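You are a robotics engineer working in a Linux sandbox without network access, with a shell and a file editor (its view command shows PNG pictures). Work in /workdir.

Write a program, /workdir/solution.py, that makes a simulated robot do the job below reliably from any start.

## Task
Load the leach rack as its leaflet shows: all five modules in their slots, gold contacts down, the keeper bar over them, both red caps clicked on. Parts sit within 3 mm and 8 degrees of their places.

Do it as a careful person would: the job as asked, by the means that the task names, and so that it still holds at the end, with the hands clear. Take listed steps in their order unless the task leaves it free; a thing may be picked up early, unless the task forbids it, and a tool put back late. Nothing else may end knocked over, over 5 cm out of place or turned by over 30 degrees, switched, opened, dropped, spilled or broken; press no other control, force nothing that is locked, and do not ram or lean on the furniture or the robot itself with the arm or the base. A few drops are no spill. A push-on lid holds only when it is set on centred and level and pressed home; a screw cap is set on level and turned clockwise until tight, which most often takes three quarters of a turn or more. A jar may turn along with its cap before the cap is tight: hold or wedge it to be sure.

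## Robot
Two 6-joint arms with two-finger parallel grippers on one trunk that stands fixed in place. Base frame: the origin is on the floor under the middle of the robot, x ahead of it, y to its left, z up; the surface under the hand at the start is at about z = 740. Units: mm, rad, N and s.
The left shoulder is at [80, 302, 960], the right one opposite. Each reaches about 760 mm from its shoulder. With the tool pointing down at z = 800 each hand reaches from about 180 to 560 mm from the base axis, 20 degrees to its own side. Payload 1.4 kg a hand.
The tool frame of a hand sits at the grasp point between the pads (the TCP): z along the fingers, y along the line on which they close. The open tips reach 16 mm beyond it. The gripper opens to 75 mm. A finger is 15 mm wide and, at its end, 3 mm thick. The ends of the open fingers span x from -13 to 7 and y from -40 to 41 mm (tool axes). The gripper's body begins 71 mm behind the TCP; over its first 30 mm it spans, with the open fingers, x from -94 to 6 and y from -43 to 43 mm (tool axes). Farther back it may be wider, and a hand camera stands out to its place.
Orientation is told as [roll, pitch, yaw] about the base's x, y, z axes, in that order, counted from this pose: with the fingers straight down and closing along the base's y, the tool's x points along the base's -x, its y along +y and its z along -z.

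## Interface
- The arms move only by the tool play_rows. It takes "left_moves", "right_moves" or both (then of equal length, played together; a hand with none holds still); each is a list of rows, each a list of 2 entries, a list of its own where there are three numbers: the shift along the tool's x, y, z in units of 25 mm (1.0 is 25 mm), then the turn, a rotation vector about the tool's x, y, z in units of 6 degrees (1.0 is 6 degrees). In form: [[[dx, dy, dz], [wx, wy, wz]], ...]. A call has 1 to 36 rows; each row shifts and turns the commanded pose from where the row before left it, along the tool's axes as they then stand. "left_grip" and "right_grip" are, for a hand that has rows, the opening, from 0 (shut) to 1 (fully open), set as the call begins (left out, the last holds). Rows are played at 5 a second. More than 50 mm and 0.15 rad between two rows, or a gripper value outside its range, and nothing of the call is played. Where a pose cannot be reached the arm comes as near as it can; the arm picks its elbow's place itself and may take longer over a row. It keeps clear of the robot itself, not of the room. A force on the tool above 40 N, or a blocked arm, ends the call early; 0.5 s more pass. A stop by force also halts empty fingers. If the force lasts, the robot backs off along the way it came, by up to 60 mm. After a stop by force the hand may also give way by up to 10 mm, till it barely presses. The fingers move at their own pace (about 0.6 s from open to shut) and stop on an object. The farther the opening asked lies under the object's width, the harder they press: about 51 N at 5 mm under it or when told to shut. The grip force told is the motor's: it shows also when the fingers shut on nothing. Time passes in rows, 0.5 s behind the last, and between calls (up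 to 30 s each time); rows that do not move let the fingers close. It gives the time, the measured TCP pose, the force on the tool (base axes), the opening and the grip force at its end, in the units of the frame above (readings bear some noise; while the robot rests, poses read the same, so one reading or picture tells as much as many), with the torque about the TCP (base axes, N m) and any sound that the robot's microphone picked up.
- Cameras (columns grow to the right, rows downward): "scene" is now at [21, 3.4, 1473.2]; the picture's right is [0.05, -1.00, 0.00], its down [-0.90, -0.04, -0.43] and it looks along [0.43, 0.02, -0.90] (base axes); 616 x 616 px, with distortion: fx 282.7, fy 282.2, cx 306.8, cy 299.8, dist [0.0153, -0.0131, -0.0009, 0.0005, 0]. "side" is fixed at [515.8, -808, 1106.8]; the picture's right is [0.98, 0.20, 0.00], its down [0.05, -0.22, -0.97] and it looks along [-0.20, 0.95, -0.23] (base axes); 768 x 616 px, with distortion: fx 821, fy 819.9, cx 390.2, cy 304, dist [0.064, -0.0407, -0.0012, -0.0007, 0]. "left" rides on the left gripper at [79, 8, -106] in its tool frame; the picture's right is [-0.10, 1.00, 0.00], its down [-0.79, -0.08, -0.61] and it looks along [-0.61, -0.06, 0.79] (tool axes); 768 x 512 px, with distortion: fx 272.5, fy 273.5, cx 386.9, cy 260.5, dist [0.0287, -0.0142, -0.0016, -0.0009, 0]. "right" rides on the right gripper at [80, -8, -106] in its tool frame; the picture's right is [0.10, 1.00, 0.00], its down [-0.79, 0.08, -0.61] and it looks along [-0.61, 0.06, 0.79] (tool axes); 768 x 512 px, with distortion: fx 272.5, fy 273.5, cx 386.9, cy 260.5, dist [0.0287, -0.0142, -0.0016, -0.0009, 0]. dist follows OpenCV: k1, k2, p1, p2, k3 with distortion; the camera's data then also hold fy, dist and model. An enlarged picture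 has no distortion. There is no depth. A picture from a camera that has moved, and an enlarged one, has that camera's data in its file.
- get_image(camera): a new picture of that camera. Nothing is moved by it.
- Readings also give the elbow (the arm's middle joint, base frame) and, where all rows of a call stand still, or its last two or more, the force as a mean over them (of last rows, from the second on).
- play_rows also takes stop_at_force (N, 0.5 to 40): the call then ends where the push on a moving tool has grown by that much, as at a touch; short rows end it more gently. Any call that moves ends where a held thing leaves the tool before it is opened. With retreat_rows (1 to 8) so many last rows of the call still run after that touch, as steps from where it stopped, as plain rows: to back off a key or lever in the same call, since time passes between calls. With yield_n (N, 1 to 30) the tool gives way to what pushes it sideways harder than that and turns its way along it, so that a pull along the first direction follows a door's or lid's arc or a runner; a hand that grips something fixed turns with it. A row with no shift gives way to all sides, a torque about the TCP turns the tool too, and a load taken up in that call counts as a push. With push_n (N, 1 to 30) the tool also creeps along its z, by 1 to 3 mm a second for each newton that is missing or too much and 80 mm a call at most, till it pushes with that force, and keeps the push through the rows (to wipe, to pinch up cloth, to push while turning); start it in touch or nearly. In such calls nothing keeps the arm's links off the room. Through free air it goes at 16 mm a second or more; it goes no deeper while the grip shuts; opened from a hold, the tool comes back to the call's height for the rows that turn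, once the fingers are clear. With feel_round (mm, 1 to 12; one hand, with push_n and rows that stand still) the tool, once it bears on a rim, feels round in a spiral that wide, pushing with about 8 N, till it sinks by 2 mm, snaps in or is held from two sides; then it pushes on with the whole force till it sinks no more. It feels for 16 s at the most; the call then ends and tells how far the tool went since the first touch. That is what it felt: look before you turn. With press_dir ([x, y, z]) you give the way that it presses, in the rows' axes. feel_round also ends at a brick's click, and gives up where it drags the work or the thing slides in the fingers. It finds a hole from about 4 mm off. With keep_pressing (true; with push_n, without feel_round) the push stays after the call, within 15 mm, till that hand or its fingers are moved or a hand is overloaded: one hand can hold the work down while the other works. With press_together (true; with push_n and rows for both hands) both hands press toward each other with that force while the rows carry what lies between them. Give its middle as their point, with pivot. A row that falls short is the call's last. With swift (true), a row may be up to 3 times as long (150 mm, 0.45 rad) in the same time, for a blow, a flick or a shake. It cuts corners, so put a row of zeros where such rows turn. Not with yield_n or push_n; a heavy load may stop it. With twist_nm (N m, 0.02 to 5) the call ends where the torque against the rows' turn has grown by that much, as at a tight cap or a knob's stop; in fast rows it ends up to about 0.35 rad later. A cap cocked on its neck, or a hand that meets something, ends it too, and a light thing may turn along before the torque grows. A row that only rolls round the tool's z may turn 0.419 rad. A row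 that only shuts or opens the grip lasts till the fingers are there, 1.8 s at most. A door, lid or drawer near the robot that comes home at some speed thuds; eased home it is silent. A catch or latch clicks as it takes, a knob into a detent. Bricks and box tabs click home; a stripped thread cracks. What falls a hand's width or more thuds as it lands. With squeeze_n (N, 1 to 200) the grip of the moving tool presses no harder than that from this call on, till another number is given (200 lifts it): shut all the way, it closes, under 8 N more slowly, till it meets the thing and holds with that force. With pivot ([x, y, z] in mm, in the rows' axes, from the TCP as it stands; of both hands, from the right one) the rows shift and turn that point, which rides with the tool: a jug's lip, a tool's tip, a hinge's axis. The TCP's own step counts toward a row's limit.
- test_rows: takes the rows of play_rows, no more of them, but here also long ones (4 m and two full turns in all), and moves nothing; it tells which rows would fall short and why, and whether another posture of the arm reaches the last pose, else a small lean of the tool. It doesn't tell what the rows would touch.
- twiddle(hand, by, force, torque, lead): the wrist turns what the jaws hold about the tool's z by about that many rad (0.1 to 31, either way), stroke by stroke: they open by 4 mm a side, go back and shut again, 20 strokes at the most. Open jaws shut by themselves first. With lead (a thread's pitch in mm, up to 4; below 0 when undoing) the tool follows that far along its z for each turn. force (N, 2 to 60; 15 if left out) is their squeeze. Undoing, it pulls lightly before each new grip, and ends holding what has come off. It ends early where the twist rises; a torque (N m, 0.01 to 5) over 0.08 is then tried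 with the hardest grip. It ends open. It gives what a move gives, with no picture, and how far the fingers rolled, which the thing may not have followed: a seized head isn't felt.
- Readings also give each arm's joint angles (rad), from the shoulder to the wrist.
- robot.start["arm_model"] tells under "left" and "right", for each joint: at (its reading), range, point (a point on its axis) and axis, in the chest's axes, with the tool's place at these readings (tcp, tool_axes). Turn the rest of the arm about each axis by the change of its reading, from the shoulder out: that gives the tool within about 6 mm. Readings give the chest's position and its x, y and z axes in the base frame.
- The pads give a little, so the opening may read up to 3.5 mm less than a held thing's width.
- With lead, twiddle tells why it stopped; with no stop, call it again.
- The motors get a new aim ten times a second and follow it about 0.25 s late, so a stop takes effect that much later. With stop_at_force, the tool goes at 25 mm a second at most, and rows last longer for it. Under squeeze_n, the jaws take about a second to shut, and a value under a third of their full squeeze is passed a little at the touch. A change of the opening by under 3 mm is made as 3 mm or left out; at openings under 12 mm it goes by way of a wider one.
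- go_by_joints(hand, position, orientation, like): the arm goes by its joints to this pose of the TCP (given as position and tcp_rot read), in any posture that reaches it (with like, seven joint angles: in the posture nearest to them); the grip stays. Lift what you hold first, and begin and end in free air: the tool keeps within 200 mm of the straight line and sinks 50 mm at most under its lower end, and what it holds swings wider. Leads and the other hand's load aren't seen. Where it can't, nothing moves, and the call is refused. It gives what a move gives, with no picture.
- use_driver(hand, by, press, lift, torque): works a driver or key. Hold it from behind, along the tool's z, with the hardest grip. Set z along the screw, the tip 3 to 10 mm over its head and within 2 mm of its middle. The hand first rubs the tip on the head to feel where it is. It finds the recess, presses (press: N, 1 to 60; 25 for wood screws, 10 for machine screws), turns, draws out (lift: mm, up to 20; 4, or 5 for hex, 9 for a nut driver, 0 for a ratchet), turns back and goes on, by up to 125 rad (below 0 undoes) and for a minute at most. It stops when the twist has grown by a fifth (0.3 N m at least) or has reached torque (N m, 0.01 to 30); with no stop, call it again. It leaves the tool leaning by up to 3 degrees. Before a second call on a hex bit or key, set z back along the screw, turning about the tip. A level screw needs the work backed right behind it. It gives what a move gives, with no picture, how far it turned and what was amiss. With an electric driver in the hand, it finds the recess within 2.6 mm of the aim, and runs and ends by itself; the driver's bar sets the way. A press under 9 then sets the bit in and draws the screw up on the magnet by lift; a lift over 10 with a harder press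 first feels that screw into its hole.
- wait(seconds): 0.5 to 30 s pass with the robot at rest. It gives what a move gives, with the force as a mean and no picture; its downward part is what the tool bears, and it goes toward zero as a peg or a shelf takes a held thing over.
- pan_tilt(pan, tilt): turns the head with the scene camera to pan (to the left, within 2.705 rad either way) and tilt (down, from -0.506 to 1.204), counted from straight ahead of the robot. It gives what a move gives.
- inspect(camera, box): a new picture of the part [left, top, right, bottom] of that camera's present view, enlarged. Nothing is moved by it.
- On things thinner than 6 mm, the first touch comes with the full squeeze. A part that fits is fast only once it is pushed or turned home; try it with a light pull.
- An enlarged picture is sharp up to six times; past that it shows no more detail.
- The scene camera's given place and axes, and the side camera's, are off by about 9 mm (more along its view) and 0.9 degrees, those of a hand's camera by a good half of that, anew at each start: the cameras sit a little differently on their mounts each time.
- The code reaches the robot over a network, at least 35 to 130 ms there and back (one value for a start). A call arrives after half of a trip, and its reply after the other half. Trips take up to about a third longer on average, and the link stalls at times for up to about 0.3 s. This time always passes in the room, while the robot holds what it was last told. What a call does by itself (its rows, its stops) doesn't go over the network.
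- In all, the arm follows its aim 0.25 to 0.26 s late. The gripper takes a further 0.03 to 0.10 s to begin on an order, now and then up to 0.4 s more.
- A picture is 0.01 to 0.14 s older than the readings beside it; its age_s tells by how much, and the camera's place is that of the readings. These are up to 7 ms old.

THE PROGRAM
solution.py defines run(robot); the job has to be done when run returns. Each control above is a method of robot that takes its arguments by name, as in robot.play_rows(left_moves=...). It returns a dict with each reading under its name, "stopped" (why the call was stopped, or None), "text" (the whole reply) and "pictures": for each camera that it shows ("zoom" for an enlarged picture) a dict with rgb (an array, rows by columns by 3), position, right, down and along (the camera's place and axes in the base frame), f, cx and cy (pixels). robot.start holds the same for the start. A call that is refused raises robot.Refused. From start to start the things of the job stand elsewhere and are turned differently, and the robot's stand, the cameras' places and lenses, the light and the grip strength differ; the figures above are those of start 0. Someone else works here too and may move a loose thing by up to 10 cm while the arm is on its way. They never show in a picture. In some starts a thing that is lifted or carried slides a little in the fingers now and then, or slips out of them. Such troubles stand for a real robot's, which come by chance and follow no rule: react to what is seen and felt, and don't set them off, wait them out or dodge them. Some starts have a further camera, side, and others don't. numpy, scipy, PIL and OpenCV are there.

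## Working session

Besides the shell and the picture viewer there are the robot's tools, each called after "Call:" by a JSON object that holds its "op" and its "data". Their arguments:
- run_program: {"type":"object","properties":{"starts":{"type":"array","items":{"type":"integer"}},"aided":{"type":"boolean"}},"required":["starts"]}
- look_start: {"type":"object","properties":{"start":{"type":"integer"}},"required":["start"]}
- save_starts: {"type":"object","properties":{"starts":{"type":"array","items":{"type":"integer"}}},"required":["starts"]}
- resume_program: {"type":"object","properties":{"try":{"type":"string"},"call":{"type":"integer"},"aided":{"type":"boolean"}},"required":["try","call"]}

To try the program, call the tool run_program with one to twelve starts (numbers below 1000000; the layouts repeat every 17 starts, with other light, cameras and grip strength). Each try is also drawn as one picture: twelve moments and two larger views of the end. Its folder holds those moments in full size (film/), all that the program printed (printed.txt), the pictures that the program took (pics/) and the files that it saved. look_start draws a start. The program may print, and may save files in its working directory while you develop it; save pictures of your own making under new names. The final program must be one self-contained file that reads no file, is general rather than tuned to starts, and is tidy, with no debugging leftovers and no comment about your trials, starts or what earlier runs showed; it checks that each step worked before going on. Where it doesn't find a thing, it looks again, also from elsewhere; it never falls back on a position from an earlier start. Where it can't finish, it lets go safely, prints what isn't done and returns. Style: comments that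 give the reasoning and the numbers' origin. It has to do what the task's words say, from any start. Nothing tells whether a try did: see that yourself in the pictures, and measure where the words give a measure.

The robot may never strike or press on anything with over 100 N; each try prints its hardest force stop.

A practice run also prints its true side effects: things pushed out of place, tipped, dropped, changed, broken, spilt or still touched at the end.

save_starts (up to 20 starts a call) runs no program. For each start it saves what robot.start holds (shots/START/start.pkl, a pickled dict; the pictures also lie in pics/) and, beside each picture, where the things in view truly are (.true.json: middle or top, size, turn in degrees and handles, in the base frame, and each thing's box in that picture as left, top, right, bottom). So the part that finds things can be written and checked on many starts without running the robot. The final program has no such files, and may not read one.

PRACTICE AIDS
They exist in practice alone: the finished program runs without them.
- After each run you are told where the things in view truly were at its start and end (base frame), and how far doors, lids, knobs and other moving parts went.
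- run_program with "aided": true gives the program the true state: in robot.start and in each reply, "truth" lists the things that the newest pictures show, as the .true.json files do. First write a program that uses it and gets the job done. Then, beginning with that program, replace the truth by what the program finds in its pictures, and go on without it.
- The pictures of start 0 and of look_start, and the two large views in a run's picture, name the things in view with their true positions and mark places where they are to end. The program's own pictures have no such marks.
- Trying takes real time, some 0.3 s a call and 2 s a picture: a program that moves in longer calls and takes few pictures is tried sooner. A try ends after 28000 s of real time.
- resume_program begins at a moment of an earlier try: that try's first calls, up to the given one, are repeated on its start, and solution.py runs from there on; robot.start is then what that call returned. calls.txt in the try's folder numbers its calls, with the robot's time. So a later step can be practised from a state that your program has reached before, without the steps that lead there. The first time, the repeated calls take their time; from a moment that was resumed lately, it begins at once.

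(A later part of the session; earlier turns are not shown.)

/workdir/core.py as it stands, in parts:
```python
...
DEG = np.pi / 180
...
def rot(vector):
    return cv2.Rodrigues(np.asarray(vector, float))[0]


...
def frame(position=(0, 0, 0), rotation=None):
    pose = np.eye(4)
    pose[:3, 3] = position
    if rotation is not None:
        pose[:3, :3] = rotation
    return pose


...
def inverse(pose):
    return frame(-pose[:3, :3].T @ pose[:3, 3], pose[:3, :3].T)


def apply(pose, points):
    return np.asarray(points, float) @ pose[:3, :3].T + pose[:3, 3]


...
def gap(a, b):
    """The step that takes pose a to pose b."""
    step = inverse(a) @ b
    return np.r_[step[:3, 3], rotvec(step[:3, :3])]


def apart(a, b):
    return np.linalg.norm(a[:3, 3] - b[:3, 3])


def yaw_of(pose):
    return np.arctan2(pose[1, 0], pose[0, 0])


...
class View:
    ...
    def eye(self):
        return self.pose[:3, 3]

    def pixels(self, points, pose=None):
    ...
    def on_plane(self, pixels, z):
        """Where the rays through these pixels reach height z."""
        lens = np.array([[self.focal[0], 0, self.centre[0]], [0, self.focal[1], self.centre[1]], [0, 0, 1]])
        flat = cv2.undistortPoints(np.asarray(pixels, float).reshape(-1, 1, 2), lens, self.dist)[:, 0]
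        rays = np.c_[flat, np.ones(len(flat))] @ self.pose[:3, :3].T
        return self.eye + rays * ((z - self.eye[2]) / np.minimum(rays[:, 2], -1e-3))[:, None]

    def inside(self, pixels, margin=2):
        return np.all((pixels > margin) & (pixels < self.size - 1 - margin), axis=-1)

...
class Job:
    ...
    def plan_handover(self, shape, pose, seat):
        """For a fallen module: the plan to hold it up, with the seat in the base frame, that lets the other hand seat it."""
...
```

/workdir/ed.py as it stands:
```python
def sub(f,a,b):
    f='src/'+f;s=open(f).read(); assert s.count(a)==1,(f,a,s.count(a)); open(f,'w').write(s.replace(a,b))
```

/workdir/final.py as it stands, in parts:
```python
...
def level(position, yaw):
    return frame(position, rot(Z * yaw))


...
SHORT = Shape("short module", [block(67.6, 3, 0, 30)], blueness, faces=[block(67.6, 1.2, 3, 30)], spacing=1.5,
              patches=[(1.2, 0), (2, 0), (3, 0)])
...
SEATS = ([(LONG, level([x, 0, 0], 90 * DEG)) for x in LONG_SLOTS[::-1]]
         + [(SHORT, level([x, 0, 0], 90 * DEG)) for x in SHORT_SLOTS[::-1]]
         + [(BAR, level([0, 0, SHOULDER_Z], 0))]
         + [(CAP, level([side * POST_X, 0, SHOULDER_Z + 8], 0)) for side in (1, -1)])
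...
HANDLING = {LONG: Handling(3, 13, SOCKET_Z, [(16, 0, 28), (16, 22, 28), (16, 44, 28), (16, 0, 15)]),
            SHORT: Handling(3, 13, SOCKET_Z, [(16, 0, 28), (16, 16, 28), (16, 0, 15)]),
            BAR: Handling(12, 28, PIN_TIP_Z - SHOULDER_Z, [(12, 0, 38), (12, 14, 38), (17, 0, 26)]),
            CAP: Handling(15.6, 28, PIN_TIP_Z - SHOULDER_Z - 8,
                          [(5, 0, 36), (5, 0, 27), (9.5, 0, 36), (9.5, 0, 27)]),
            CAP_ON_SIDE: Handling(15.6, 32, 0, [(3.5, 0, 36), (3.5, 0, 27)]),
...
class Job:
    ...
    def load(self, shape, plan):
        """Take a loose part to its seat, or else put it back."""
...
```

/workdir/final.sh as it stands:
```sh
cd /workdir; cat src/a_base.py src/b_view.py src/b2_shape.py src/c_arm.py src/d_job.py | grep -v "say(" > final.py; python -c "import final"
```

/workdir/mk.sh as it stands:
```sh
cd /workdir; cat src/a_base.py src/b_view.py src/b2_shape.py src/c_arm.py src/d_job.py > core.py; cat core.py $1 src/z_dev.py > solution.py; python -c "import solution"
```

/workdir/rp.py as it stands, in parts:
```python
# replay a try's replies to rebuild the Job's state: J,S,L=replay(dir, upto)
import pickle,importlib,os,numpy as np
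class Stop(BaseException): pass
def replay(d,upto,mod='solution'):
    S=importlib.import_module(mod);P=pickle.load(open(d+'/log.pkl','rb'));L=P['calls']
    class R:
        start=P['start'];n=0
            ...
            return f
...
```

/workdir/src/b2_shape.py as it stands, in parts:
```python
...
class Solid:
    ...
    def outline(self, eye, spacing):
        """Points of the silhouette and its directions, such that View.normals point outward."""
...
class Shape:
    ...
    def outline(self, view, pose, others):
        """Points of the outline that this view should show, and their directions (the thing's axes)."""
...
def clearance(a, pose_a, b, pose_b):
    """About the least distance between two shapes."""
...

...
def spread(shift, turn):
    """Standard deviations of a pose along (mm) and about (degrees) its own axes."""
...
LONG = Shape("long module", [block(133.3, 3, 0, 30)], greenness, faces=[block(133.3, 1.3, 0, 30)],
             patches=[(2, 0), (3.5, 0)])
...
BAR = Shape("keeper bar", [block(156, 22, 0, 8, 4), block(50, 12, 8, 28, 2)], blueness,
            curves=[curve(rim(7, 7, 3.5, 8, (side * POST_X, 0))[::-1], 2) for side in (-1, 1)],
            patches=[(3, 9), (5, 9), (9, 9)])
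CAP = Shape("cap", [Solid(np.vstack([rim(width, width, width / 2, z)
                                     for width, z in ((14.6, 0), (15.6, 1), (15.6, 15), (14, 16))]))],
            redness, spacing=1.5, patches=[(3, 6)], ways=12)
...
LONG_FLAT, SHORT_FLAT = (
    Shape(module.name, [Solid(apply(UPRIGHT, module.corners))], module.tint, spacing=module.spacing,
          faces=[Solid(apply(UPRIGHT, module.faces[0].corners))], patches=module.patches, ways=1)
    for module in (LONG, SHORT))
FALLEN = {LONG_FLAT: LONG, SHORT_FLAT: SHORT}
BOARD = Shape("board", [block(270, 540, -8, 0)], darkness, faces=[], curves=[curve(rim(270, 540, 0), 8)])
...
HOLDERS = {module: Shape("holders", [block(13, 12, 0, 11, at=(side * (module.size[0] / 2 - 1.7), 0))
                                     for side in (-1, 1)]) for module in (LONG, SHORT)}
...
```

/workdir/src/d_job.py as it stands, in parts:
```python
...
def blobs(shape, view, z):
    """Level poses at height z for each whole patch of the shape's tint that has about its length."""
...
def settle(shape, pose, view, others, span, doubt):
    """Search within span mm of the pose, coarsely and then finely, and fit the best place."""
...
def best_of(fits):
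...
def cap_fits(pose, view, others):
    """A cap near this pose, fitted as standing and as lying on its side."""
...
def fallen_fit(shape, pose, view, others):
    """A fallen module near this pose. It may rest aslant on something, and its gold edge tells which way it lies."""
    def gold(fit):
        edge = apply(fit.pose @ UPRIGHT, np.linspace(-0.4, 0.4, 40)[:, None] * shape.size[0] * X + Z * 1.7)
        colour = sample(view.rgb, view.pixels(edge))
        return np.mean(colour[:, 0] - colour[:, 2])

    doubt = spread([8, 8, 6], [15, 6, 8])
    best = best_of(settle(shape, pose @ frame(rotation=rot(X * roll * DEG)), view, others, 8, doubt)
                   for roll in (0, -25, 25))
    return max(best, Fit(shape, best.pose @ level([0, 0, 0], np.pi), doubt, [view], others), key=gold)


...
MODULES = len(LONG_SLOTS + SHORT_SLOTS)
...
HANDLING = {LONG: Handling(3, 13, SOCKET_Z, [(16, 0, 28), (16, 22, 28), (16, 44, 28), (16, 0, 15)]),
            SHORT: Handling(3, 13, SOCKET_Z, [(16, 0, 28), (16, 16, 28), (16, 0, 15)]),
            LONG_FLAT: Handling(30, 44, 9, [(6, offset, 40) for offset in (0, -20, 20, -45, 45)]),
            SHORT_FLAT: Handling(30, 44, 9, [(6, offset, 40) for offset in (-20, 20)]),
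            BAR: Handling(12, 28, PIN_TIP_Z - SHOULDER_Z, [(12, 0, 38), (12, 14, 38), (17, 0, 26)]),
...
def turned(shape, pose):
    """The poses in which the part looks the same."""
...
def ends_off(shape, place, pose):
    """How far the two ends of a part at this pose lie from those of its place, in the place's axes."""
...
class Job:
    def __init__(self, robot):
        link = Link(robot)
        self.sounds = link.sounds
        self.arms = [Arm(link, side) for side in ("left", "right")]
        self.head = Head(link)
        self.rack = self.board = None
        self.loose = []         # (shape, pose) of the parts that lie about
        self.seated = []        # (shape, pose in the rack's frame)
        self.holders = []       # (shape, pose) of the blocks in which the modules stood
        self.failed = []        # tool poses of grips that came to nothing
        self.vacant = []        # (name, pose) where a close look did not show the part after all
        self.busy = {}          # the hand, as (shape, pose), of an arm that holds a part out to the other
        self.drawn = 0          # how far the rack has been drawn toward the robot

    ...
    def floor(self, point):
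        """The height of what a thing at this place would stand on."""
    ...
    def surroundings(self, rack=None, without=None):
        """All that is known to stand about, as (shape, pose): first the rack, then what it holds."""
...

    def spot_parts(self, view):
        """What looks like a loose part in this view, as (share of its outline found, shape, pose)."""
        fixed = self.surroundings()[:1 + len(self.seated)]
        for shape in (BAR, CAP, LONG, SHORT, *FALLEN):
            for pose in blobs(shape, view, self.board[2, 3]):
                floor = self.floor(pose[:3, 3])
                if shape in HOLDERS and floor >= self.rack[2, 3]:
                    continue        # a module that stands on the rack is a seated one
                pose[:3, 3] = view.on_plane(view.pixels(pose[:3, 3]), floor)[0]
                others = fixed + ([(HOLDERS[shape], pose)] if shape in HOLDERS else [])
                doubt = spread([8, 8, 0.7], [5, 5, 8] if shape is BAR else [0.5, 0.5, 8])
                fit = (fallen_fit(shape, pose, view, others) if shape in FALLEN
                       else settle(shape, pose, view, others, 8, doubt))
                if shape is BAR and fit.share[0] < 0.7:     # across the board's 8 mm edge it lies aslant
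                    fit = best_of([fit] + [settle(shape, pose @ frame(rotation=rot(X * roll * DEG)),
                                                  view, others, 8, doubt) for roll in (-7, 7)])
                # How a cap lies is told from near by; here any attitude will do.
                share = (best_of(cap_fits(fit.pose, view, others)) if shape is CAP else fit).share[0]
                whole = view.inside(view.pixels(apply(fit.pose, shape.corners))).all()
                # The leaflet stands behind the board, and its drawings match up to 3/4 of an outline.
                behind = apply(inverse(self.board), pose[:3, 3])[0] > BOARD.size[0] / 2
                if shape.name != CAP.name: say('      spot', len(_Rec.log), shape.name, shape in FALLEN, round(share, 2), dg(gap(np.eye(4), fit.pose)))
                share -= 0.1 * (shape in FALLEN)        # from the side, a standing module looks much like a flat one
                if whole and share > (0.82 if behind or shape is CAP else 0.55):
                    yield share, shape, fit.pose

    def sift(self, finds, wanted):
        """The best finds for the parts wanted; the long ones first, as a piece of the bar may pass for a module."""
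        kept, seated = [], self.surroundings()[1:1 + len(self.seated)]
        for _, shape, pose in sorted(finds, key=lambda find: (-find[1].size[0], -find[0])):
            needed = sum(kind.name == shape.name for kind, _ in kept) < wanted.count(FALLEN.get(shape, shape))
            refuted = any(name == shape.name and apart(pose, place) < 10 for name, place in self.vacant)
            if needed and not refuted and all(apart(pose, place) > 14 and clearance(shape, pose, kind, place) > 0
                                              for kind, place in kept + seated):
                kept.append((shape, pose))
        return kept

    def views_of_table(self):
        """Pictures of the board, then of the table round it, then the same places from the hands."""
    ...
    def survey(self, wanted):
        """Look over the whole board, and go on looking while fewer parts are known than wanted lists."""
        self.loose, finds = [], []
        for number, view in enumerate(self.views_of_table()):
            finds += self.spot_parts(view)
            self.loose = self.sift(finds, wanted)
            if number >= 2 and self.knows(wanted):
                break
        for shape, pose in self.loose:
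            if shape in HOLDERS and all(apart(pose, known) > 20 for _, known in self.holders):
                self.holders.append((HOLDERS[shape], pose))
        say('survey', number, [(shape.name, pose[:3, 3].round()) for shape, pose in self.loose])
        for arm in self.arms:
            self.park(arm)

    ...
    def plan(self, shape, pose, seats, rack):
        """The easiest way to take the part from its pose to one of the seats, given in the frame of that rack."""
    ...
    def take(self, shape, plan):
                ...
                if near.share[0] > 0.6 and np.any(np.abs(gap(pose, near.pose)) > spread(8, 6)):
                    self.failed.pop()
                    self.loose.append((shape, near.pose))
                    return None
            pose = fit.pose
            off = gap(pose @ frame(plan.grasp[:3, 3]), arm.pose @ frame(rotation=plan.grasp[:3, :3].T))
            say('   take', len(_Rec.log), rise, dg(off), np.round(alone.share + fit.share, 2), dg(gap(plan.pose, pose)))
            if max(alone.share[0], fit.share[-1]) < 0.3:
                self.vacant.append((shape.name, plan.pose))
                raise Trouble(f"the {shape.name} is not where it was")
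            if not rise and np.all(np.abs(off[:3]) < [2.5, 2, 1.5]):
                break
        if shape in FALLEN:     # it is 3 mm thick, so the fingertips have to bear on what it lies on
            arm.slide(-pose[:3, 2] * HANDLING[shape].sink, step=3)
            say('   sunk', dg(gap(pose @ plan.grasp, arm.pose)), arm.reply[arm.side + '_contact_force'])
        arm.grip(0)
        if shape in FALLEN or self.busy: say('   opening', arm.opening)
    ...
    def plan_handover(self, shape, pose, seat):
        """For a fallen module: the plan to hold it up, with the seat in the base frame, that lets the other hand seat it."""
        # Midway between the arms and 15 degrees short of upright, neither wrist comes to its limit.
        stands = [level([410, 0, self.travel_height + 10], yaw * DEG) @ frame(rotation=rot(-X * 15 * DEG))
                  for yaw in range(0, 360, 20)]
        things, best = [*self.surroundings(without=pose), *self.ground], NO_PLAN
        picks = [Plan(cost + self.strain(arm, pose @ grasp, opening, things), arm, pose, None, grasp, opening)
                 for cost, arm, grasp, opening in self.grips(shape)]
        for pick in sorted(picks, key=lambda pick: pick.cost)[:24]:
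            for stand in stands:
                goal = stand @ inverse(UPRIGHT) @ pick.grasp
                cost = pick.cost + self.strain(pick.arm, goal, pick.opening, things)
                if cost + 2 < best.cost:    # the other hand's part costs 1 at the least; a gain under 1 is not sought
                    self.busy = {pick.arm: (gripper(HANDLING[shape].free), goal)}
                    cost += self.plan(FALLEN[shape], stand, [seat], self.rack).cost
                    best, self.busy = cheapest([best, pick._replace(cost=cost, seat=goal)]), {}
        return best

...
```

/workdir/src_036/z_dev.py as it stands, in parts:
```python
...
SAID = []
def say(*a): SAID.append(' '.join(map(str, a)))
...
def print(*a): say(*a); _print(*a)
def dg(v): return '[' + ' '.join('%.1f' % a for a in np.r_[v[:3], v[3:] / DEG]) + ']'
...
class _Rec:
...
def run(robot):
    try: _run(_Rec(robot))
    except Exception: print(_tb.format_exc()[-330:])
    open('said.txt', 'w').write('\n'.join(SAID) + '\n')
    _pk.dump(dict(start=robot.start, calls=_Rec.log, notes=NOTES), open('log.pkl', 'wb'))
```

```bash
cd /workdir && grep -l "left the tool" runs/*/printed.txt; python - <<'EOF'
import pickle,glob,numpy as np
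for f in glob.glob('runs/*/printed.txt'):
    t=open(f).read()
    if 'left the tool' in t:
        d=f[:-12];print('==',d)
        for l in t.splitlines():
            if 'left the tool' in l: print(l[:200])
        try:
            c=open(d+'/calls.txt').read().splitlines()
            for i,l in enumerate(c):
                if 'left the' in l: print('\n'.join(x[:200] for x in c[i-2:i+2]))
        except Exception as e: print(e)
EOF
head -c 600 runs/036_start817/calls.txt; ls runs | sed 's/_.*//' | uniq -c | tr '\n' ' '
```

```text
runs/030_start309/printed.txt
runs/036_start814/printed.txt
runs/036_start817/printed.txt
== runs/036_start814
Trying again: the left arm was stopped: stopped in row 5 (left hand): the held thing left the tool; the commanded pose is now the measured one.
== runs/030_start309
Trying again: the right arm was stopped: stopped in row 5 (right hand): the held thing left the tool; the commanded pose is now the measured one.
== runs/036_start817
Trying again: the right arm was stopped: stopped in row 12 (right hand): the held thing left the tool; the commanded pose is now the measured one.
1 3.2 s play_rows
2 5.2 s play_rows
3 6.4 s pan_tilt
4 6.4 s get_image
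5 6.5 s inspect
6 6.6 s inspect
7 13.5 s play_rows
8 13.5 s get_image
9 19.0 s play_rows
10 19.0 s get_image
11 23.9 s play_rows
12 23.9 s get_image
13 27.7 s play_rows
14 27.8 s get_image
15 32.9 s play_rows
16 32.9 s get_image
17 40.9 s play_rows
18 46.0 s play_rows
19 46.1 s get_image
20 51.2 s play_rows
21 51.3 s get_image
22 56.0 s play_rows
23 56.0 s get_image
24 60.7 s play_rows
25 60.8 s get_image
26 66.8 s play_rows
27 66.9 s get_image
28 73.2 s play_rows
29 73.2 s get_image
30 81.6 s play_rows
31 81.6 s inspect
32      8 018       1 019       2 020       4 021       1 022       6 023       1 024       1 025       8 026       8 027      10 028      12 029      12 030      12 031      12 032      12 033       8 034      12 035      12 036       3 037 
```

```bash
cd /workdir && cat > t40.py <<'EOF'
import sys,pickle,time,numpy as np
import final as F
from final import *
st=pickle.load(open('shots/0/start.pkl','rb'))
class R: start=st
J=Job(R);J.rack=level([470,0,756],0);J.board=level([440,0,748],0);J.seated=SEATS[:3]
pose=level([440,-170,748],0.3)
for boffs in ([0,16],[24],[-24],[27]):
  HANDLING[SHORT]=HANDLING[SHORT]._replace(grips=[(16,o,28) for o in boffs]+[(16,boffs[-1],15)])
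  row=[]
  for off in (0,10,-10,20,-20):
    HANDLING[SHORT_FLAT]=HANDLING[SHORT_FLAT]._replace(grips=[(6,off,40)])
    t=time.time();p=J.plan_handover(SHORT_FLAT,pose,SEATS[3][1])
    row.append('%d: %.1f (%.0fs)'%(off,p.cost,time.time()-t))
  print(boffs,*row,flush=True)
EOF
sh final.sh; timeout 550 python t40.py
```

```text
[0, 16] 0: 9.2 (12s) 10: 4.5 (7s) -10: 3.1 (3s) 20: 3.9 (5s) -20: 2.5 (2s)
[24] 0: 5.2 (8s) 10: 5.5 (6s) -10: 4.0 (6s) 20: 5.4 (7s) -20: 3.9 (6s)
[-24] 0: 9.8 (8s) 10: 3.3 (3s) -10: 4.4 (6s) 20: 3.0 (4s) -20: 3.9 (7s)
[27] 0: 4.7 (11s) 10: 5.4 (10s) -10: 4.4 (10s) 20: 5.3 (7s) -20: 4.3 (8s)
```

```bash
cd /workdir && cp -r src src_037 && python - <<'EOF'
from ed import sub
sub('d_job.py','''[(16, 0, 28), (16, 16, 28), (16, 0, 15)]),''','''[(16, 0, 28), (16, 16, 28), (16, 0, 15), (16, 24, 28)]),''')
sub('d_job.py','''for offset in (-20, 20)]),''','''for offset in (-20, 20, -10, 10, 0)]),''')
s=open('src/d_job.py').read()
a=s.index('    def spot_parts(self, view):');b=s.index('    def sift(self, finds, wanted):')
s=s[:a]+'''    def module_fit(self, shape, pose, view, others):
        """The shape and the fit of a module seen at this pose.

        From the side a fallen module looks much like a standing one, but only holders keep one standing.
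        """
        homes = [way for kind, home in self.holders if kind is HOLDERS[shape] for way in turned(shape, home)]
        if pose[2, 3] < self.rack[2, 3]:
            fit = settle(shape, pose, view, others + [(HOLDERS[shape], pose)], 8, spread([8, 8, 0.7], [0.5, 0.5, 8]))
            at_home = any(np.abs(ends_off(shape, home, fit.pose)).max() < 7 for home in homes)
            if len(self.holders) < MODULES or at_home and fit.share[0] > 0.55:
                return shape, fit
        flat = next(kind for kind, module in FALLEN.items() if module is shape)
        return flat, fallen_fit(flat, pose, view, others + self.holders)

    def spot_parts(self, view):
        """What looks like a loose part in this view, as (share of its outline found, shape, pose)."""
        fixed = self.surroundings()[:1 + len(self.seated)]
        for kind in (BAR, CAP, LONG, SHORT):
            for pose in blobs(kind, view, self.board[2, 3]):
                pose[:3, 3] = view.on_plane(view.pixels(pose[:3, 3]), self.floor(pose[:3, 3]))[0]
                doubt = spread([8, 8, 0.7], [5, 5, 8] if kind is BAR else [0.5, 0.5, 8])
                shape, fit = (self.module_fit(kind, pose, view, fixed) if kind in HOLDERS
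                              else (kind, settle(kind, pose, view, fixed, 8, doubt)))
                if shape is BAR and fit.share[0] < 0.7:     # across the board's 8 mm edge it lies aslant
                    fit = best_of([fit] + [settle(shape, pose @ frame(rotation=rot(X * roll * DEG)),
                                                  view, fixed, 8, doubt) for roll in (-7, 7)])
                # How a cap lies is told from near by; here any attitude will do.
                share = (best_of(cap_fits(fit.pose, view, fixed)) if shape is CAP else fit).share[0]
                whole = view.inside(view.pixels(apply(fit.pose, shape.corners))).all()
                # The leaflet stands behind the board, and its drawings match up to 3/4 of an outline.
                behind = apply(inverse(self.board), pose[:3, 3])[0] > BOARD.size[0] / 2
                if shape.name != CAP.name: say('      spot', len(_Rec.log), shape.name, shape in FALLEN, round(share, 2), dg(gap(np.eye(4), level(fit.pose[:3, 3], yaw_of(fit.pose)))), round(np.arcsin(fit.pose[2, 1]) / DEG), round(np.arcsin(fit.pose[2, 0]) / DEG))
                if whole and share > (0.82 if behind or shape is CAP else 0.55):
                    yield share, shape, fit.pose

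'''+s[b:]
open('src/d_job.py','w').write(s)
EOF
grep -n "def sift" -A 12 src/d_job.py
```

```text
355:    def sift(self, finds, wanted):
356-        """The best finds for the parts wanted; the long ones first, as a piece of the bar may pass for a module."""
357-        kept, seated = [], self.surroundings()[1:1 + len(self.seated)]
358-        for _, shape, pose in sorted(finds, key=lambda find: (-find[1].size[0], -find[0])):
359-            needed = sum(kind.name == shape.name for kind, _ in kept) < wanted.count(FALLEN.get(shape, shape))
360-            refuted = any(name == shape.name and apart(pose, place) < 10 for name, place in self.vacant)
361-            if needed and not refuted and all(apart(pose, place) > 14 and clearance(shape, pose, kind, place) > 0
362-                                              for kind, place in kept + seated):
363-                kept.append((shape, pose))
364-        return kept
365-
366-    def views_of_table(self):
367-        """Pictures of the board, then of the table round it, then the same places from the hands."""
```

```bash
cd /workdir && python - <<'EOF'
from ed import sub
s=open('src/d_job.py').read()
a=s.index('    def module_fit(self, shape');b=s.index('    def views_of_table(self):')
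s=s[:a]+'''    def readings(self, shape, pose, view):
        """The ways in which a patch of the part's colour at this pose may be that part, as (share, shape, pose)."""
        others = self.surroundings()[:1 + len(self.seated)]
        # Modules begin in their holders; only later may one have fallen.
        for flat in [flat for flat, module in FALLEN.items() if module is shape and self.holders]:
            fit = fallen_fit(flat, pose, view, others + self.holders)
            yield fit.share[0], flat, fit.pose
        if shape in HOLDERS:
            if pose[2, 3] > self.board[2, 3] + 4:
                return      # a module that stands on the rack is a seated one
            others.append((HOLDERS[shape], pose))
        doubt = spread([8, 8, 0.7], [5, 5, 8] if shape is BAR else [0.5, 0.5, 8])
        fit = settle(shape, pose, view, others, 8, doubt)
        if shape is BAR and fit.share[0] < 0.7:     # across the board's 8 mm edge it lies aslant
            fit = best_of([fit] + [settle(shape, pose @ frame(rotation=rot(X * roll * DEG)), view, others, 8, doubt)
                                   for roll in (-7, 7)])
        # How a cap lies is told from near by; here any attitude will do.
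        yield (best_of(cap_fits(fit.pose, view, others)) if shape is CAP else fit).share[0], shape, fit.pose

    def spot_parts(self, view):
        """What looks like a loose part in this view, as (share of its outline found, shape, pose)."""
        for kind in (BAR, CAP, LONG, SHORT):
            for patch in blobs(kind, view, self.board[2, 3]):
                patch[:3, 3] = view.on_plane(view.pixels(patch[:3, 3]), self.floor(patch[:3, 3]))[0]
                # The leaflet stands behind the board, and its drawings match up to 3/4 of an outline.
                behind = apply(inverse(self.board), patch[:3, 3])[0] > BOARD.size[0] / 2
                for share, shape, pose in self.readings(kind, patch, view):
                    whole = view.inside(view.pixels(apply(pose, shape.corners))).all()
                    if shape.name != CAP.name: say('      spot', len(_Rec.log), shape.name, shape in FALLEN, round(share, 2), pose[:3, 3].round(), round(yaw_of(pose) / DEG), 'roll', round(np.arcsin(pose[2, 1]) / DEG), round(np.arcsin(pose[2, 0]) / DEG))
                    if whole and share > (0.82 if behind or shape is CAP else 0.55):
                        yield share, shape, pose

    def sift(self, finds, wanted):
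        """The best finds for the parts wanted; the long ones first, as a piece of the bar may pass for a module."""
        def order(find):
            share, shape, pose = find
            # From the side, standing and fallen modules look much alike; but only holders keep one standing.
            astray = shape in HOLDERS and all(np.abs(ends_off(shape, way, pose)).max() > 7
                                              for _, home in self.holders for way in turned(shape, home))
            return -round(shape.size[0]), astray, shape in FALLEN, -share

        kept, seated = [], self.surroundings()[1:1 + len(self.seated)]
        for _, shape, pose in sorted(finds, key=order):
            needed = sum(kind.name == shape.name for kind, _ in kept) < wanted.count(FALLEN.get(shape, shape))
            refuted = any(kind is shape and apart(pose, place) < 10 for kind, place in self.vacant)
            if needed and not refuted and all(apart(pose, place) > 14 and clearance(shape, pose, kind, place) > 0
                                              for kind, place in kept + seated):
                kept.append((shape, pose))
        return kept

'''+s[b:]
open('src/d_job.py','w').write(s)
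sub('d_job.py','''            if shape in HOLDERS and all(apart(pose, known) > 20 for _, known in self.holders):''','''            if shape in HOLDERS and len(self.holders) < MODULES and all(apart(pose, at) > 20 for _, at in self.holders):''')
sub('d_job.py','''self.vacant.append((shape.name, plan.pose))''','''self.vacant.append((shape, plan.pose))''')
sub('d_job.py','''# (name, pose) where a close look''','''# (shape, pose) where a close look''')
sub('d_job.py','''for roll in (0, -25, 25))''','''for roll in (0, -25, 25, -50, 50))''')
sub('d_job.py','''        """For a fallen module: the plan to hold it up, with the seat in the base frame, that lets the other hand seat it."""''','''        """The easiest way to hold a fallen module out for the other hand to seat; this plan's seat is a tool pose."""''')
sub('z_dev.py','''    except Exception: print(_tb.format_exc()[-330:])''','''    except SystemError as e: print('END', e)
    except Exception: print(_tb.format_exc()[-330:])''')
EOF
sh mk.sh e_drop.py; cat > t41.py <<'EOF'
from rp import *
import time
for d,n in (('runs/037_start901',156),('runs/037_start905',158)):
    t=time.time();J,S,L=replay(d,n)
    k=max(i for i,l in enumerate(S.SAID) if l.startswith('DROP'))
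    print('\n'.join(l[:150] for l in S.SAID[k:] if l.startswith(('survey','plan_h','TROUBLE','short')) or 'spot' in l and 'short' in l),time.time()-t)
EOF
timeout 570 python t41.py
```

```text
Trying again: dropped.
Trying again: dropped.
Trying again: no short module is within reach.
Trying again: no short module is within reach.
TROUBLE 122 dropped
      spot 125 short module True 0.99 [446.   2. 752.] -13 roll 54 1
      spot 125 short module False 0.81 [443.   8. 748.] 167 roll 0 0
      spot 125 short module True 0.35 [449. -86. 749.] -178 roll -54 0
      spot 125 short module False 0.79 [447. -91. 748.] 2 roll 0 0
      spot 127 short module True 0.99 [446.   2. 752.] -13 roll 54 1
      spot 127 short module False 0.77 [443.   8. 748.] 167 roll 0 0
survey 2 [('keeper bar', array([292., -70., 748.])), ('short module', array([447., -91., 748.])), ('short module', array([446.,   2., 752.])), ('cap',
short module left 1.6 [447. -91. 748.] lean 32 [-4.4  0.  32.9] 28 yaws 2 -90 2
plan_handover 4 s inf [445.7 1.9 751.6 53.9 -7.1 -11.2]
TROUBLE 152 no short module is within reach
      spot 154 short module True 1.0 [446.   2. 752.] -13 roll 54 1
      spot 154 short module False 0.82 [443.   8. 748.] 167 roll 0 0
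      spot 156 short module True 0.94 [456.  87. 756.] -88 roll -51 0
      spot 156 short module True 0.99 [446.   2. 752.] -13 roll 55 1
      spot 156 short module False 0.83 [443.   8. 748.] 167 roll 0 0
survey 2 [('keeper bar', array([292., -70., 748.])), ('short module', array([446.,   2., 752.])), ('cap', array([374., -56., 748.])), ('cap', array([3
plan_handover 4 s inf [445.7 1.8 751.5 53.7 -7.3 -11.1]
TROUBLE 156 no short module is within reach 43.12867617607117
Trying again: dropped.
Trying again: dropped.
TROUBLE 153 dropped
      spot 156 short module True 0.97 [ 466. -142.  751.] 0 roll 17 3
      spot 156 short module False 0.49 [ 454. -147.  748.] 180 roll 0 0
      spot 158 short module True 0.91 [489.   7. 756.] -92 roll -50 0
      spot 158 short module True 0.99 [ 466. -142.  751.] 0 roll 17 3
      spot 158 short module False 0.47 [ 454. -147.  748.] 180 roll 0 0
survey 2 [('keeper bar', array([ 426., -219.,  748.])), ('short module', array([ 466., -142.,  751.])), ('cap', array([301., -27., 748.])), ('cap', ar
plan_handover 5 s 5.8 [466.2 -142.3 751.0 17.1 -2.6 0.7]
short module right 5.77 [ 466. -142.  751.] lean 12 [ 6.3  0.  22.6] 40 yaws 0 168 1 43.540809631347656
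```

Call:
{"op": "run_program", "data": {"starts": [905,910,911,912,913,914,915,916]}}

```text
start 905: the program ran to its end; ended at 348 s after 187 calls; force stops 0; side effects: none; picture: runs/038_start905/film.png
truly, at the start (base frame, mm): scrap module middle [440.0, 155.0, 764.0], turned 0.0 degrees; laptop scrap module middle [480.0, -110.0, 763.0], turned 0.0 degrees; scrap module middle [440.0, 200.0, 764.0], turned 0.0 degrees; laptop scrap module middle [480.0, -155.0, 763.0], turned 0.0 degrees; scrap module middle [440.0, 245.0, 764.0], turned 0.0 degrees; keeper bar middle [440.0, -208.0, 762.0], turned 86.0 degrees; post cap middle [402.0, -157.0, 756.0], turned 174.0 degrees; post cap middle [308.0, -21.0, 756.0], turned 44.0 degrees; folded scrub top middle [459.0, -424.0, 769.0], turned -89.0 degrees; folded scrub top middle [476.0, -419.0, 749.0], turned -91.0 degrees; rack kit board middle [440.0, 20.0, 749.0], turned -90.0 degrees; leach rack middle [470.0, 20.0, 776.0], turned -90.0 degrees; blue scrub top middle [470.0, 485.0, 758.0], its own corners (two of the hem, then the upper outer ends) [[387.0, 681.0, 742.0], [254.0, 330.0, 741.0], [562.0, 264.0, 741.0], [531.0, 763.0, 747.0]], the middle of its top edge [585.0, 486.0, 752.0], 38% lying open
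truly, at the end (base frame, mm): scrap module middle [426.0, 20.0, 771.0], turned -90.0 degrees; laptop scrap module middle [492.0, 21.0, 771.0], turned 90.0 degrees; scrap module middle [514.0, 20.0, 771.0], turned -90.0 degrees; laptop scrap module middle [473.0, -146.0, 758.0], turned 1.0 degrees; scrap module middle [470.0, 20.0, 771.0], turned -90.0 degrees; keeper bar middle [440.0, -208.0, 762.0], turned 86.0 degrees; post cap middle [402.0, -157.0, 756.0], turned 174.0 degrees; post cap middle [308.0, -21.0, 756.0], turned 44.0 degrees; folded scrub top middle [459.0, -424.0, 769.0], turned -89.0 degrees; folded scrub top middle [476.0, -419.0, 749.0], turned -91.0 degrees; blue scrub top middle [470.0, 485.0, 758.0], its own corners (two of the hem, then the upper outer ends) [[387.0, 681.0, 742.0], [254.0, 330.0, 741.0], [562.0, 264.0, 741.0], [531.0, 763.0, 747.0]], the middle of its top edge [585.0, 486.0, 752.0], 38% lying open
Trying again: dropped.
Trying again: dropped.
Trying again: no short module is within reach.
Trying again: no short module is within reach.
Trying again: no short module is within reach.
Trying again: no short module is within reach.
Trying again: no short module is within reach.
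Trying again: no short module is within reach.
Not finished: no short module is within reach. Not in place: 1 x short module, 1 x keeper bar, 2 x cap

start 910: the program ran to its end; ended at 379 s after 231 calls; force stops 0; side effects: none; picture: runs/038_start910/film.png
truly, at the start (base frame, mm): scrap module middle [440.0, 155.0, 764.0], turned 0.0 degrees; laptop scrap module middle [480.0, -110.0, 763.0], turned 0.0 degrees; scrap module middle [440.0, 200.0, 764.0], turned 0.0 degrees; laptop scrap module middle [480.0, -155.0, 763.0], turned 0.0 degrees; scrap module middle [440.0, 245.0, 764.0], turned 0.0 degrees; keeper bar middle [470.0, -212.0, 762.0], turned -90.0 degrees; post cap middle [346.0, 58.0, 757.0], turned 60.0 degrees; post cap middle [359.0, 8.0, 756.0], turned -62.0 degrees; folded scrub top middle [459.0, -424.0, 769.0], turned -89.0 degrees; folded scrub top middle [476.0, -419.0, 749.0], turned -91.0 degrees; blue scrub top middle [470.0, 485.0, 758.0], its own corners (two of the hem, then the upper outer ends) [[387.0, 681.0, 742.0], [254.0, 330.0, 741.0], [563.0, 264.0, 741.0], [531.0, 763.0, 747.0]], the middle of its top edge [585.0, 486.0, 752.0], 38% lying open; rack kit board middle [440.0, 20.0, 749.0], turned -90.0 degrees; leach rack middle [470.0, 20.0, 776.0], turned -90.0 degrees
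truly, at the end (base frame, mm): scrap module middle [514.0, 19.0, 771.0], turned -90.0 degrees; laptop scrap module middle [492.0, 20.0, 771.0], turned 90.0 degrees; scrap module middle [470.0, 19.0, 771.0], turned -90.0 degrees; laptop scrap module middle [448.0, 21.0, 771.0], turned 90.0 degrees; scrap module middle [426.0, 19.0, 771.0], turned -90.0 degrees; keeper bar middle [470.0, -212.0, 762.0], turned -90.0 degrees; post cap middle [346.0, 58.0, 757.0], turned 60.0 degrees; post cap middle [359.0, 8.0, 756.0], turned -62.0 degrees; folded scrub top middle [459.0, -424.0, 769.0], turned -89.0 degrees; folded scrub top middle [476.0, -419.0, 749.0], turned -91.0 degrees; blue scrub top middle [470.0, 485.0, 758.0], its own corners (two of the hem, then the upper outer ends) [[387.0, 681.0, 742.0], [254.0, 330.0, 741.0], [563.0, 264.0, 741.0], [531.0, 763.0, 747.0]], the middle of its top edge [585.0, 486.0, 752.0], 38% lying open
Trying again: dropped.
Trying again: dropped.
Trying again: the short module is not where it was.
END enough

start 911: the program ran to its end; ended at 333 s after 177 calls; force stops 0; side effects: none; picture: runs/038_start911/film.png
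truly, at the start (base frame, mm): scrap module middle [440.0, 105.0, 764.0], turned 0.0 degrees; laptop scrap module middle [480.0, -160.0, 763.0], turned 0.0 degrees; scrap module middle [440.0, 150.0, 764.0], turned 0.0 degrees; laptop scrap module middle [480.0, -205.0, 763.0], turned 0.0 degrees; scrap module middle [440.0, 195.0, 764.0], turned 0.0 degrees; keeper bar middle [492.0, -263.0, 762.0], turned 99.0 degrees; post cap middle [354.0, -85.0, 756.0], turned -126.0 degrees; post cap middle [362.0, -148.0, 756.0], turned -117.0 degrees; folded scrub top middle [459.0, -474.0, 769.0], turned -89.0 degrees; folded scrub top middle [476.0, -469.0, 749.0], turned -91.0 degrees; rack kit board middle [440.0, -30.0, 749.0], turned -90.0 degrees; leach rack middle [470.0, -30.0, 776.0], turned -90.0 degrees; blue scrub top middle [470.0, 435.0, 758.0], its own corners (two of the hem, then the upper outer ends) [[387.0, 631.0, 742.0], [254.0, 280.0, 741.0], [563.0, 214.0, 741.0], [531.0, 713.0, 747.0]], the middle of its top edge [585.0, 436.0, 752.0], 38% lying open; leach rack leaflet middle [698.0, 7.0, 873.0], turned -92.0 degrees
truly, at the end (base frame, mm): scrap module middle [514.0, -30.0, 771.0], turned 90.0 degrees; laptop scrap module middle [478.0, -148.0, 757.0], turned 0.0 degrees; scrap module middle [470.0, -30.0, 771.0], turned -90.0 degrees; laptop scrap module middle [492.0, -30.0, 771.0], turned 90.0 degrees; scrap module middle [426.0, -30.0, 771.0], turned -90.0 degrees; keeper bar middle [492.0, -263.0, 762.0], turned 99.0 degrees; post cap middle [354.0, -85.0, 756.0], turned -126.0 degrees; post cap middle [362.0, -148.0, 756.0], turned -117.0 degrees; folded scrub top middle [459.0, -474.0, 769.0], turned -89.0 degrees; blue scrub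 top middle [470.0, 435.0, 758.0], its own corners (two of the hem, then the upper outer ends) [[387.0, 631.0, 742.0], [254.0, 280.0, 741.0], [563.0, 214.0, 741.0], [531.0, 713.0, 747.0]], the middle of its top edge [585.0, 436.0, 752.0], 38% lying open; folded scrub top middle [476.0, -469.0, 749.0], turned -91.0 degrees
Trying again: dropped.
Trying again: dropped.
Trying again: no short module is within reach.
Trying again: no short module is within reach.
Trying again: no short module is within reach.
Trying again: no short module is within reach.
Trying again: no short module is within reach.
Trying again: no short module is within reach.
Not finished: no short module is within reach. Not in place: 1 x short module, 1 x keeper bar, 2 x cap

start 912: the program ran to its end; ended at 389 s after 206 calls; force stops 0; side effects: none; picture: runs/038_start912/film.png
truly, at the start (base frame, mm): scrap module middle [490.0, 105.0, 764.0], turned 0.0 degrees; laptop scrap module middle [530.0, -160.0, 763.0], turned 0.0 degrees; scrap module middle [490.0, 150.0, 764.0], turned 0.0 degrees; laptop scrap module middle [530.0, -205.0, 763.0], turned 0.0 degrees; scrap module middle [490.0, 195.0, 764.0], turned 0.0 degrees; keeper bar middle [356.0, -128.0, 762.0], turned 15.0 degrees; post cap middle [457.0, -200.0, 756.0], turned 125.0 degrees; post cap middle [340.0, -261.0, 748.0], turned -123.0 degrees; folded scrub top middle [509.0, -474.0, 769.0], turned -89.0 degrees; folded scrub top middle [526.0, -469.0, 749.0], turned -91.0 degrees; blue scrub top middle [520.0, 435.0, 758.0], its own corners (two of the hem, then the upper outer ends) [[437.0, 631.0, 742.0], [304.0, 280.0, 741.0], [612.0, 214.0, 741.0], [581.0, 713.0, 747.0]], the middle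 of its top edge [635.0, 436.0, 752.0], 38% lying open; rack kit board middle [490.0, -30.0, 749.0], turned -90.0 degrees; leach rack middle [520.0, -30.0, 776.0], turned -90.0 degrees
truly, at the end (base frame, mm): scrap module middle [444.0, -31.0, 771.0], turned -90.0 degrees; laptop scrap module middle [466.0, -32.0, 771.0], turned 90.0 degrees; scrap module middle [532.0, -31.0, 771.0], turned -90.0 degrees; laptop scrap module middle [510.0, -32.0, 771.0], turned 90.0 degrees; scrap module middle [488.0, -32.0, 771.0], turned -90.0 degrees; keeper bar middle [356.0, -128.0, 762.0], turned 15.0 degrees; post cap middle [457.0, -200.0, 756.0], turned 125.0 degrees; post cap middle [340.0, -261.0, 748.0], turned -123.0 degrees; folded scrub top middle [509.0, -474.0, 769.0], turned -89.0 degrees; blue scrub top middle [520.0, 435.0, 758.0], its own corners (two of the hem, then the upper outer ends) [[437.0, 631.0, 742.0], [304.0, 280.0, 741.0], [612.0, 214.0, 741.0], [581.0, 713.0, 747.0]], the middle of its top edge [635.0, 436.0, 752.0], 38% lying open; folded scrub top middle [526.0, -469.0, 749.0], turned -91.0 degrees
Trying again: dropped.
Trying again: dropped.
END enough

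start 913: the program ran to its end; ended at 219 s after 120 calls; force stops 0; side effects: none; picture: runs/038_start913/film.png
truly, at the start (base frame, mm): scrap module middle [440.0, 205.0, 764.0], turned 0.0 degrees; laptop scrap module middle [480.0, -60.0, 763.0], turned 0.0 degrees; scrap module middle [440.0, 250.0, 764.0], turned 0.0 degrees; laptop scrap module middle [480.0, -105.0, 763.0], turned 0.0 degrees; scrap module middle [440.0, 295.0, 764.0], turned 0.0 degrees; keeper bar middle [306.0, -59.0, 762.0], turned 175.0 degrees; post cap middle [558.0, -102.0, 756.0], turned 65.0 degrees; post cap middle [525.0, -153.0, 756.0], turned 80.0 degrees; folded scrub top middle [459.0, -374.0, 769.0], turned -89.0 degrees; folded scrub top middle [476.0, -369.0, 749.0], turned -91.0 degrees; rack kit board middle [440.0, 70.0, 749.0], turned -90.0 degrees; leach rack middle [470.0, 70.0, 776.0], turned -90.0 degrees; blue scrub top middle [470.0, 535.0, 758.0], its own corners (two of the hem, then the upper outer ends) [[387.0, 731.0, 742.0], [254.0, 380.0, 741.0], [562.0, 314.0, 741.0], [531.0, 813.0, 747.0]], the middle of its top edge [585.0, 536.0, 752.0], 38% lying open
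truly, at the end (base frame, mm): scrap module middle [514.0, 70.0, 771.0], turned -90.0 degrees; laptop scrap module middle [480.0, -60.0, 763.0], turned 0.0 degrees; scrap module middle [470.0, 70.0, 771.0], turned -90.0 degrees; laptop scrap module middle [480.0, -105.0, 763.0], turned 0.0 degrees; scrap module middle [449.0, 218.0, 764.0], turned -34.0 degrees; keeper bar middle [306.0, -59.0, 762.0], turned 175.0 degrees; post cap middle [558.0, -102.0, 756.0], turned 65.0 degrees; post cap middle [525.0, -153.0, 756.0], turned 80.0 degrees; folded scrub top middle [459.0, -374.0, 769.0], turned -89.0 degrees; folded scrub top middle [476.0, -369.0, 749.0], turned -91.0 degrees; blue scrub top middle [470.0, 535.0, 758.0], its own corners (two of the hem, then the upper outer ends) [[387.0, 731.0, 742.0], [254.0, 380.0, 741.0], [562.0, 314.0, 741.0], [531.0, 813.0, 747.0]], the middle of its top edge [585.0, 536.0, 752.0], 38% lying open
Trying again: dropped.
Trying again: no long module is within reach.
Trying again: no long module is within reach.
Trying again: no long module is within reach.
Trying again: no long module is within reach.
Trying again: no long module is within reach.
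Trying again: no long module is within reach.
Trying again: no long module is within reach.
Not finished: no long module is within reach. Not in place: 1 x long module, 2 x short module, 1 x keeper bar, 2 x cap

start 914: the program ran to its end; ended at 310 s after 173 calls; force stops 0; side effects: none; picture: runs/038_start914/film.png
truly, at the start (base frame, mm): scrap module middle [390.0, 105.0, 764.0], turned 0.0 degrees; laptop scrap module middle [430.0, -160.0, 763.0], turned 0.0 degrees; scrap module middle [390.0, 150.0, 764.0], turned 0.0 degrees; laptop scrap module middle [430.0, -205.0, 763.0], turned 0.0 degrees; scrap module middle [390.0, 195.0, 764.0], turned 0.0 degrees; keeper bar middle [420.0, -262.0, 762.0], turned -90.0 degrees; post cap middle [286.0, -151.0, 756.0], turned -66.0 degrees; post cap middle [237.0, -111.0, 748.0], turned 97.0 degrees; rack kit board middle [390.0, -30.0, 749.0], turned -90.0 degrees; leach rack middle [420.0, -30.0, 776.0], turned -90.0 degrees; blue scrub top middle [420.0, 435.0, 758.0], its own corners (two of the hem, then the upper outer ends) [[337.0, 631.0, 742.0], [204.0, 280.0, 741.0], [513.0, 214.0, 741.0], [481.0, 713.0, 747.0]], the middle of its top edge [535.0, 436.0, 752.0], 38% lying open; leach rack leaflet middle [661.0, -12.0, 873.0], turned -89.0 degrees
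truly, at the end (base frame, mm): scrap module middle [464.0, -29.0, 771.0], turned 90.0 degrees; laptop scrap module middle [442.0, -31.0, 771.0], turned 90.0 degrees; scrap module middle [420.0, -30.0, 771.0], turned -90.0 degrees; laptop scrap module middle [398.0, -30.0, 771.0], turned 90.0 degrees; scrap module middle [376.0, -30.0, 771.0], turned -90.0 degrees; keeper bar middle [420.0, -262.0, 762.0], turned -90.0 degrees; post cap middle [286.0, -151.0, 756.0], turned -66.0 degrees; post cap middle [237.0, -111.0, 748.0], turned 97.0 degrees; folded scrub top middle [409.0, -474.0, 769.0], turned -89.0 degrees; folded scrub top middle [426.0, -469.0, 749.0], turned -91.0 degrees; blue scrub top middle [420.0, 435.0, 758.0], its own corners (two of the hem, then the upper outer ends) [[337.0, 631.0, 742.0], [204.0, 280.0, 741.0], [513.0, 214.0, 741.0], [481.0, 713.0, 747.0]], the middle of its top edge [535.0, 436.0, 752.0], 38% lying open
Trying again: dropped.
Trying again: dropped.
END enough

start 915: the program ran to its end; ended at 1148 s after 861 calls; force stops 0; side effects: none; picture: runs/038_start915/film.png
truly, at the start (base frame, mm): scrap module middle [440.0, 5.0, 764.0], turned 0.0 degrees; laptop scrap module middle [480.0, -260.0, 763.0], turned 0.0 degrees; scrap module middle [440.0, 50.0, 764.0], turned 0.0 degrees; laptop scrap module middle [480.0, -305.0, 763.0], turned 0.0 degrees; scrap module middle [440.0, 95.0, 764.0], turned 0.0 degrees; keeper bar middle [470.0, -362.0, 762.0], turned -90.0 degrees; post cap middle [329.0, 43.0, 757.0], turned -137.0 degrees; post cap middle [551.0, -309.0, 756.0], turned -28.0 degrees; folded scrub top middle [459.0, -574.0, 769.0], turned -89.0 degrees; folded scrub top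 middle [476.0, -569.0, 749.0], turned -91.0 degrees; blue scrub top middle [470.0, 335.0, 758.0], its own corners (two of the hem, then the upper outer ends) [[387.0, 531.0, 742.0], [254.0, 180.0, 741.0], [563.0, 114.0, 741.0], [531.0, 613.0, 747.0]], the middle of its top edge [585.0, 335.0, 752.0], 38% lying open; rack kit board middle [440.0, -130.0, 749.0], turned -90.0 degrees; leach rack middle [470.0, -130.0, 776.0], turned -90.0 degrees
truly, at the end (base frame, mm): scrap module middle [524.0, -134.0, 771.0], turned 89.0 degrees; laptop scrap module middle [515.0, -125.0, 771.0], turned -89.0 degrees; scrap module middle [480.0, -133.0, 771.0], turned 89.0 degrees; laptop scrap module middle [503.0, -133.0, 771.0], turned 89.0 degrees; scrap module middle [436.0, -132.0, 771.0], turned -91.0 degrees; keeper bar middle [472.0, -362.0, 762.0], turned -91.0 degrees; post cap middle [334.0, 39.0, 757.0], turned -138.0 degrees; post cap middle [553.0, -310.0, 756.0], turned -29.0 degrees; blue scrub top middle [471.0, 335.0, 758.0], its own corners (two of the hem, then the upper outer ends) [[387.0, 531.0, 742.0], [254.0, 180.0, 741.0], [561.0, 113.0, 740.0], [531.0, 613.0, 747.0]], the middle of its top edge [585.0, 335.0, 752.0], 38% lying open; folded scrub top middle [459.0, -574.0, 769.0], turned -89.0 degrees; folded scrub top middle [476.0, -569.0, 749.0], turned -91.0 degrees; rack kit board middle [444.0, -130.0, 749.0], turned -91.0 degrees; leach rack middle [480.0, -132.0, 776.0], turned -91.0 degrees
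Trying again: dropped.
Trying again: dropped.
Trying again: the short module does not go into its place.
Trying again: the short module does not go into its place.
Trying again: the short module does not go into its place.
Trying again: the short module does not go into its place.
Trying again: the short module does not go into its place.
Trying again: the short module does not go into its place.
END enough

start 916: the program ran to its end; ended at 296 s after 174 calls; force stops 0; side effects: none; picture: runs/038_start916/film.png
truly, at the start (base frame, mm): scrap module middle [440.0, 205.0, 764.0], turned 0.0 degrees; laptop scrap module middle [480.0, -60.0, 763.0], turned 0.0 degrees; scrap module middle [440.0, 250.0, 764.0], turned 0.0 degrees; laptop scrap module middle [480.0, -105.0, 763.0], turned 0.0 degrees; scrap module middle [440.0, 295.0, 764.0], turned 0.0 degrees; keeper bar middle [470.0, -162.0, 762.0], turned -90.0 degrees; post cap middle [412.0, -41.0, 756.0], turned -77.0 degrees; post cap middle [350.0, 1.0, 756.0], turned -84.0 degrees; folded scrub top middle [459.0, -374.0, 769.0], turned -89.0 degrees; folded scrub top middle [476.0, -369.0, 749.0], turned -91.0 degrees; blue scrub top middle [470.0, 535.0, 758.0], its own corners (two of the hem, then the upper outer ends) [[387.0, 731.0, 742.0], [254.0, 380.0, 741.0], [562.0, 314.0, 741.0], [531.0, 813.0, 747.0]], the middle of its top edge [585.0, 536.0, 752.0], 38% lying open; rack kit board middle [440.0, 70.0, 749.0], turned -90.0 degrees; leach rack middle [470.0, 70.0, 776.0], turned -90.0 degrees
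truly, at the end (base frame, mm): scrap module middle [514.0, 70.0, 771.0], turned -90.0 degrees; laptop scrap module middle [492.0, 71.0, 771.0], turned -90.0 degrees; scrap module middle [470.0, 70.0, 771.0], turned -90.0 degrees; laptop scrap module middle [448.0, 70.0, 771.0], turned 90.0 degrees; scrap module middle [426.0, 70.0, 771.0], turned -90.0 degrees; keeper bar middle [470.0, -162.0, 762.0], turned -90.0 degrees; post cap middle [412.0, -41.0, 756.0], turned -77.0 degrees; post cap middle [350.0, 1.0, 756.0], turned -84.0 degrees; folded scrub top middle [459.0, -374.0, 769.0], turned -89.0 degrees; blue scrub top middle [470.0, 535.0, 758.0], its own corners (two of the hem, then the upper outer ends) [[387.0, 731.0, 742.0], [254.0, 380.0, 741.0], [562.0, 314.0, 741.0], [531.0, 813.0, 747.0]], the middle of its top edge [585.0, 536.0, 752.0], 38% lying open; folded scrub top middle [476.0, -369.0, 749.0], turned -91.0 degrees; rack kit board middle [440.0, 70.0, 749.0], turned -90.0 degrees
Trying again: dropped.
Trying again: dropped.
END enough
```

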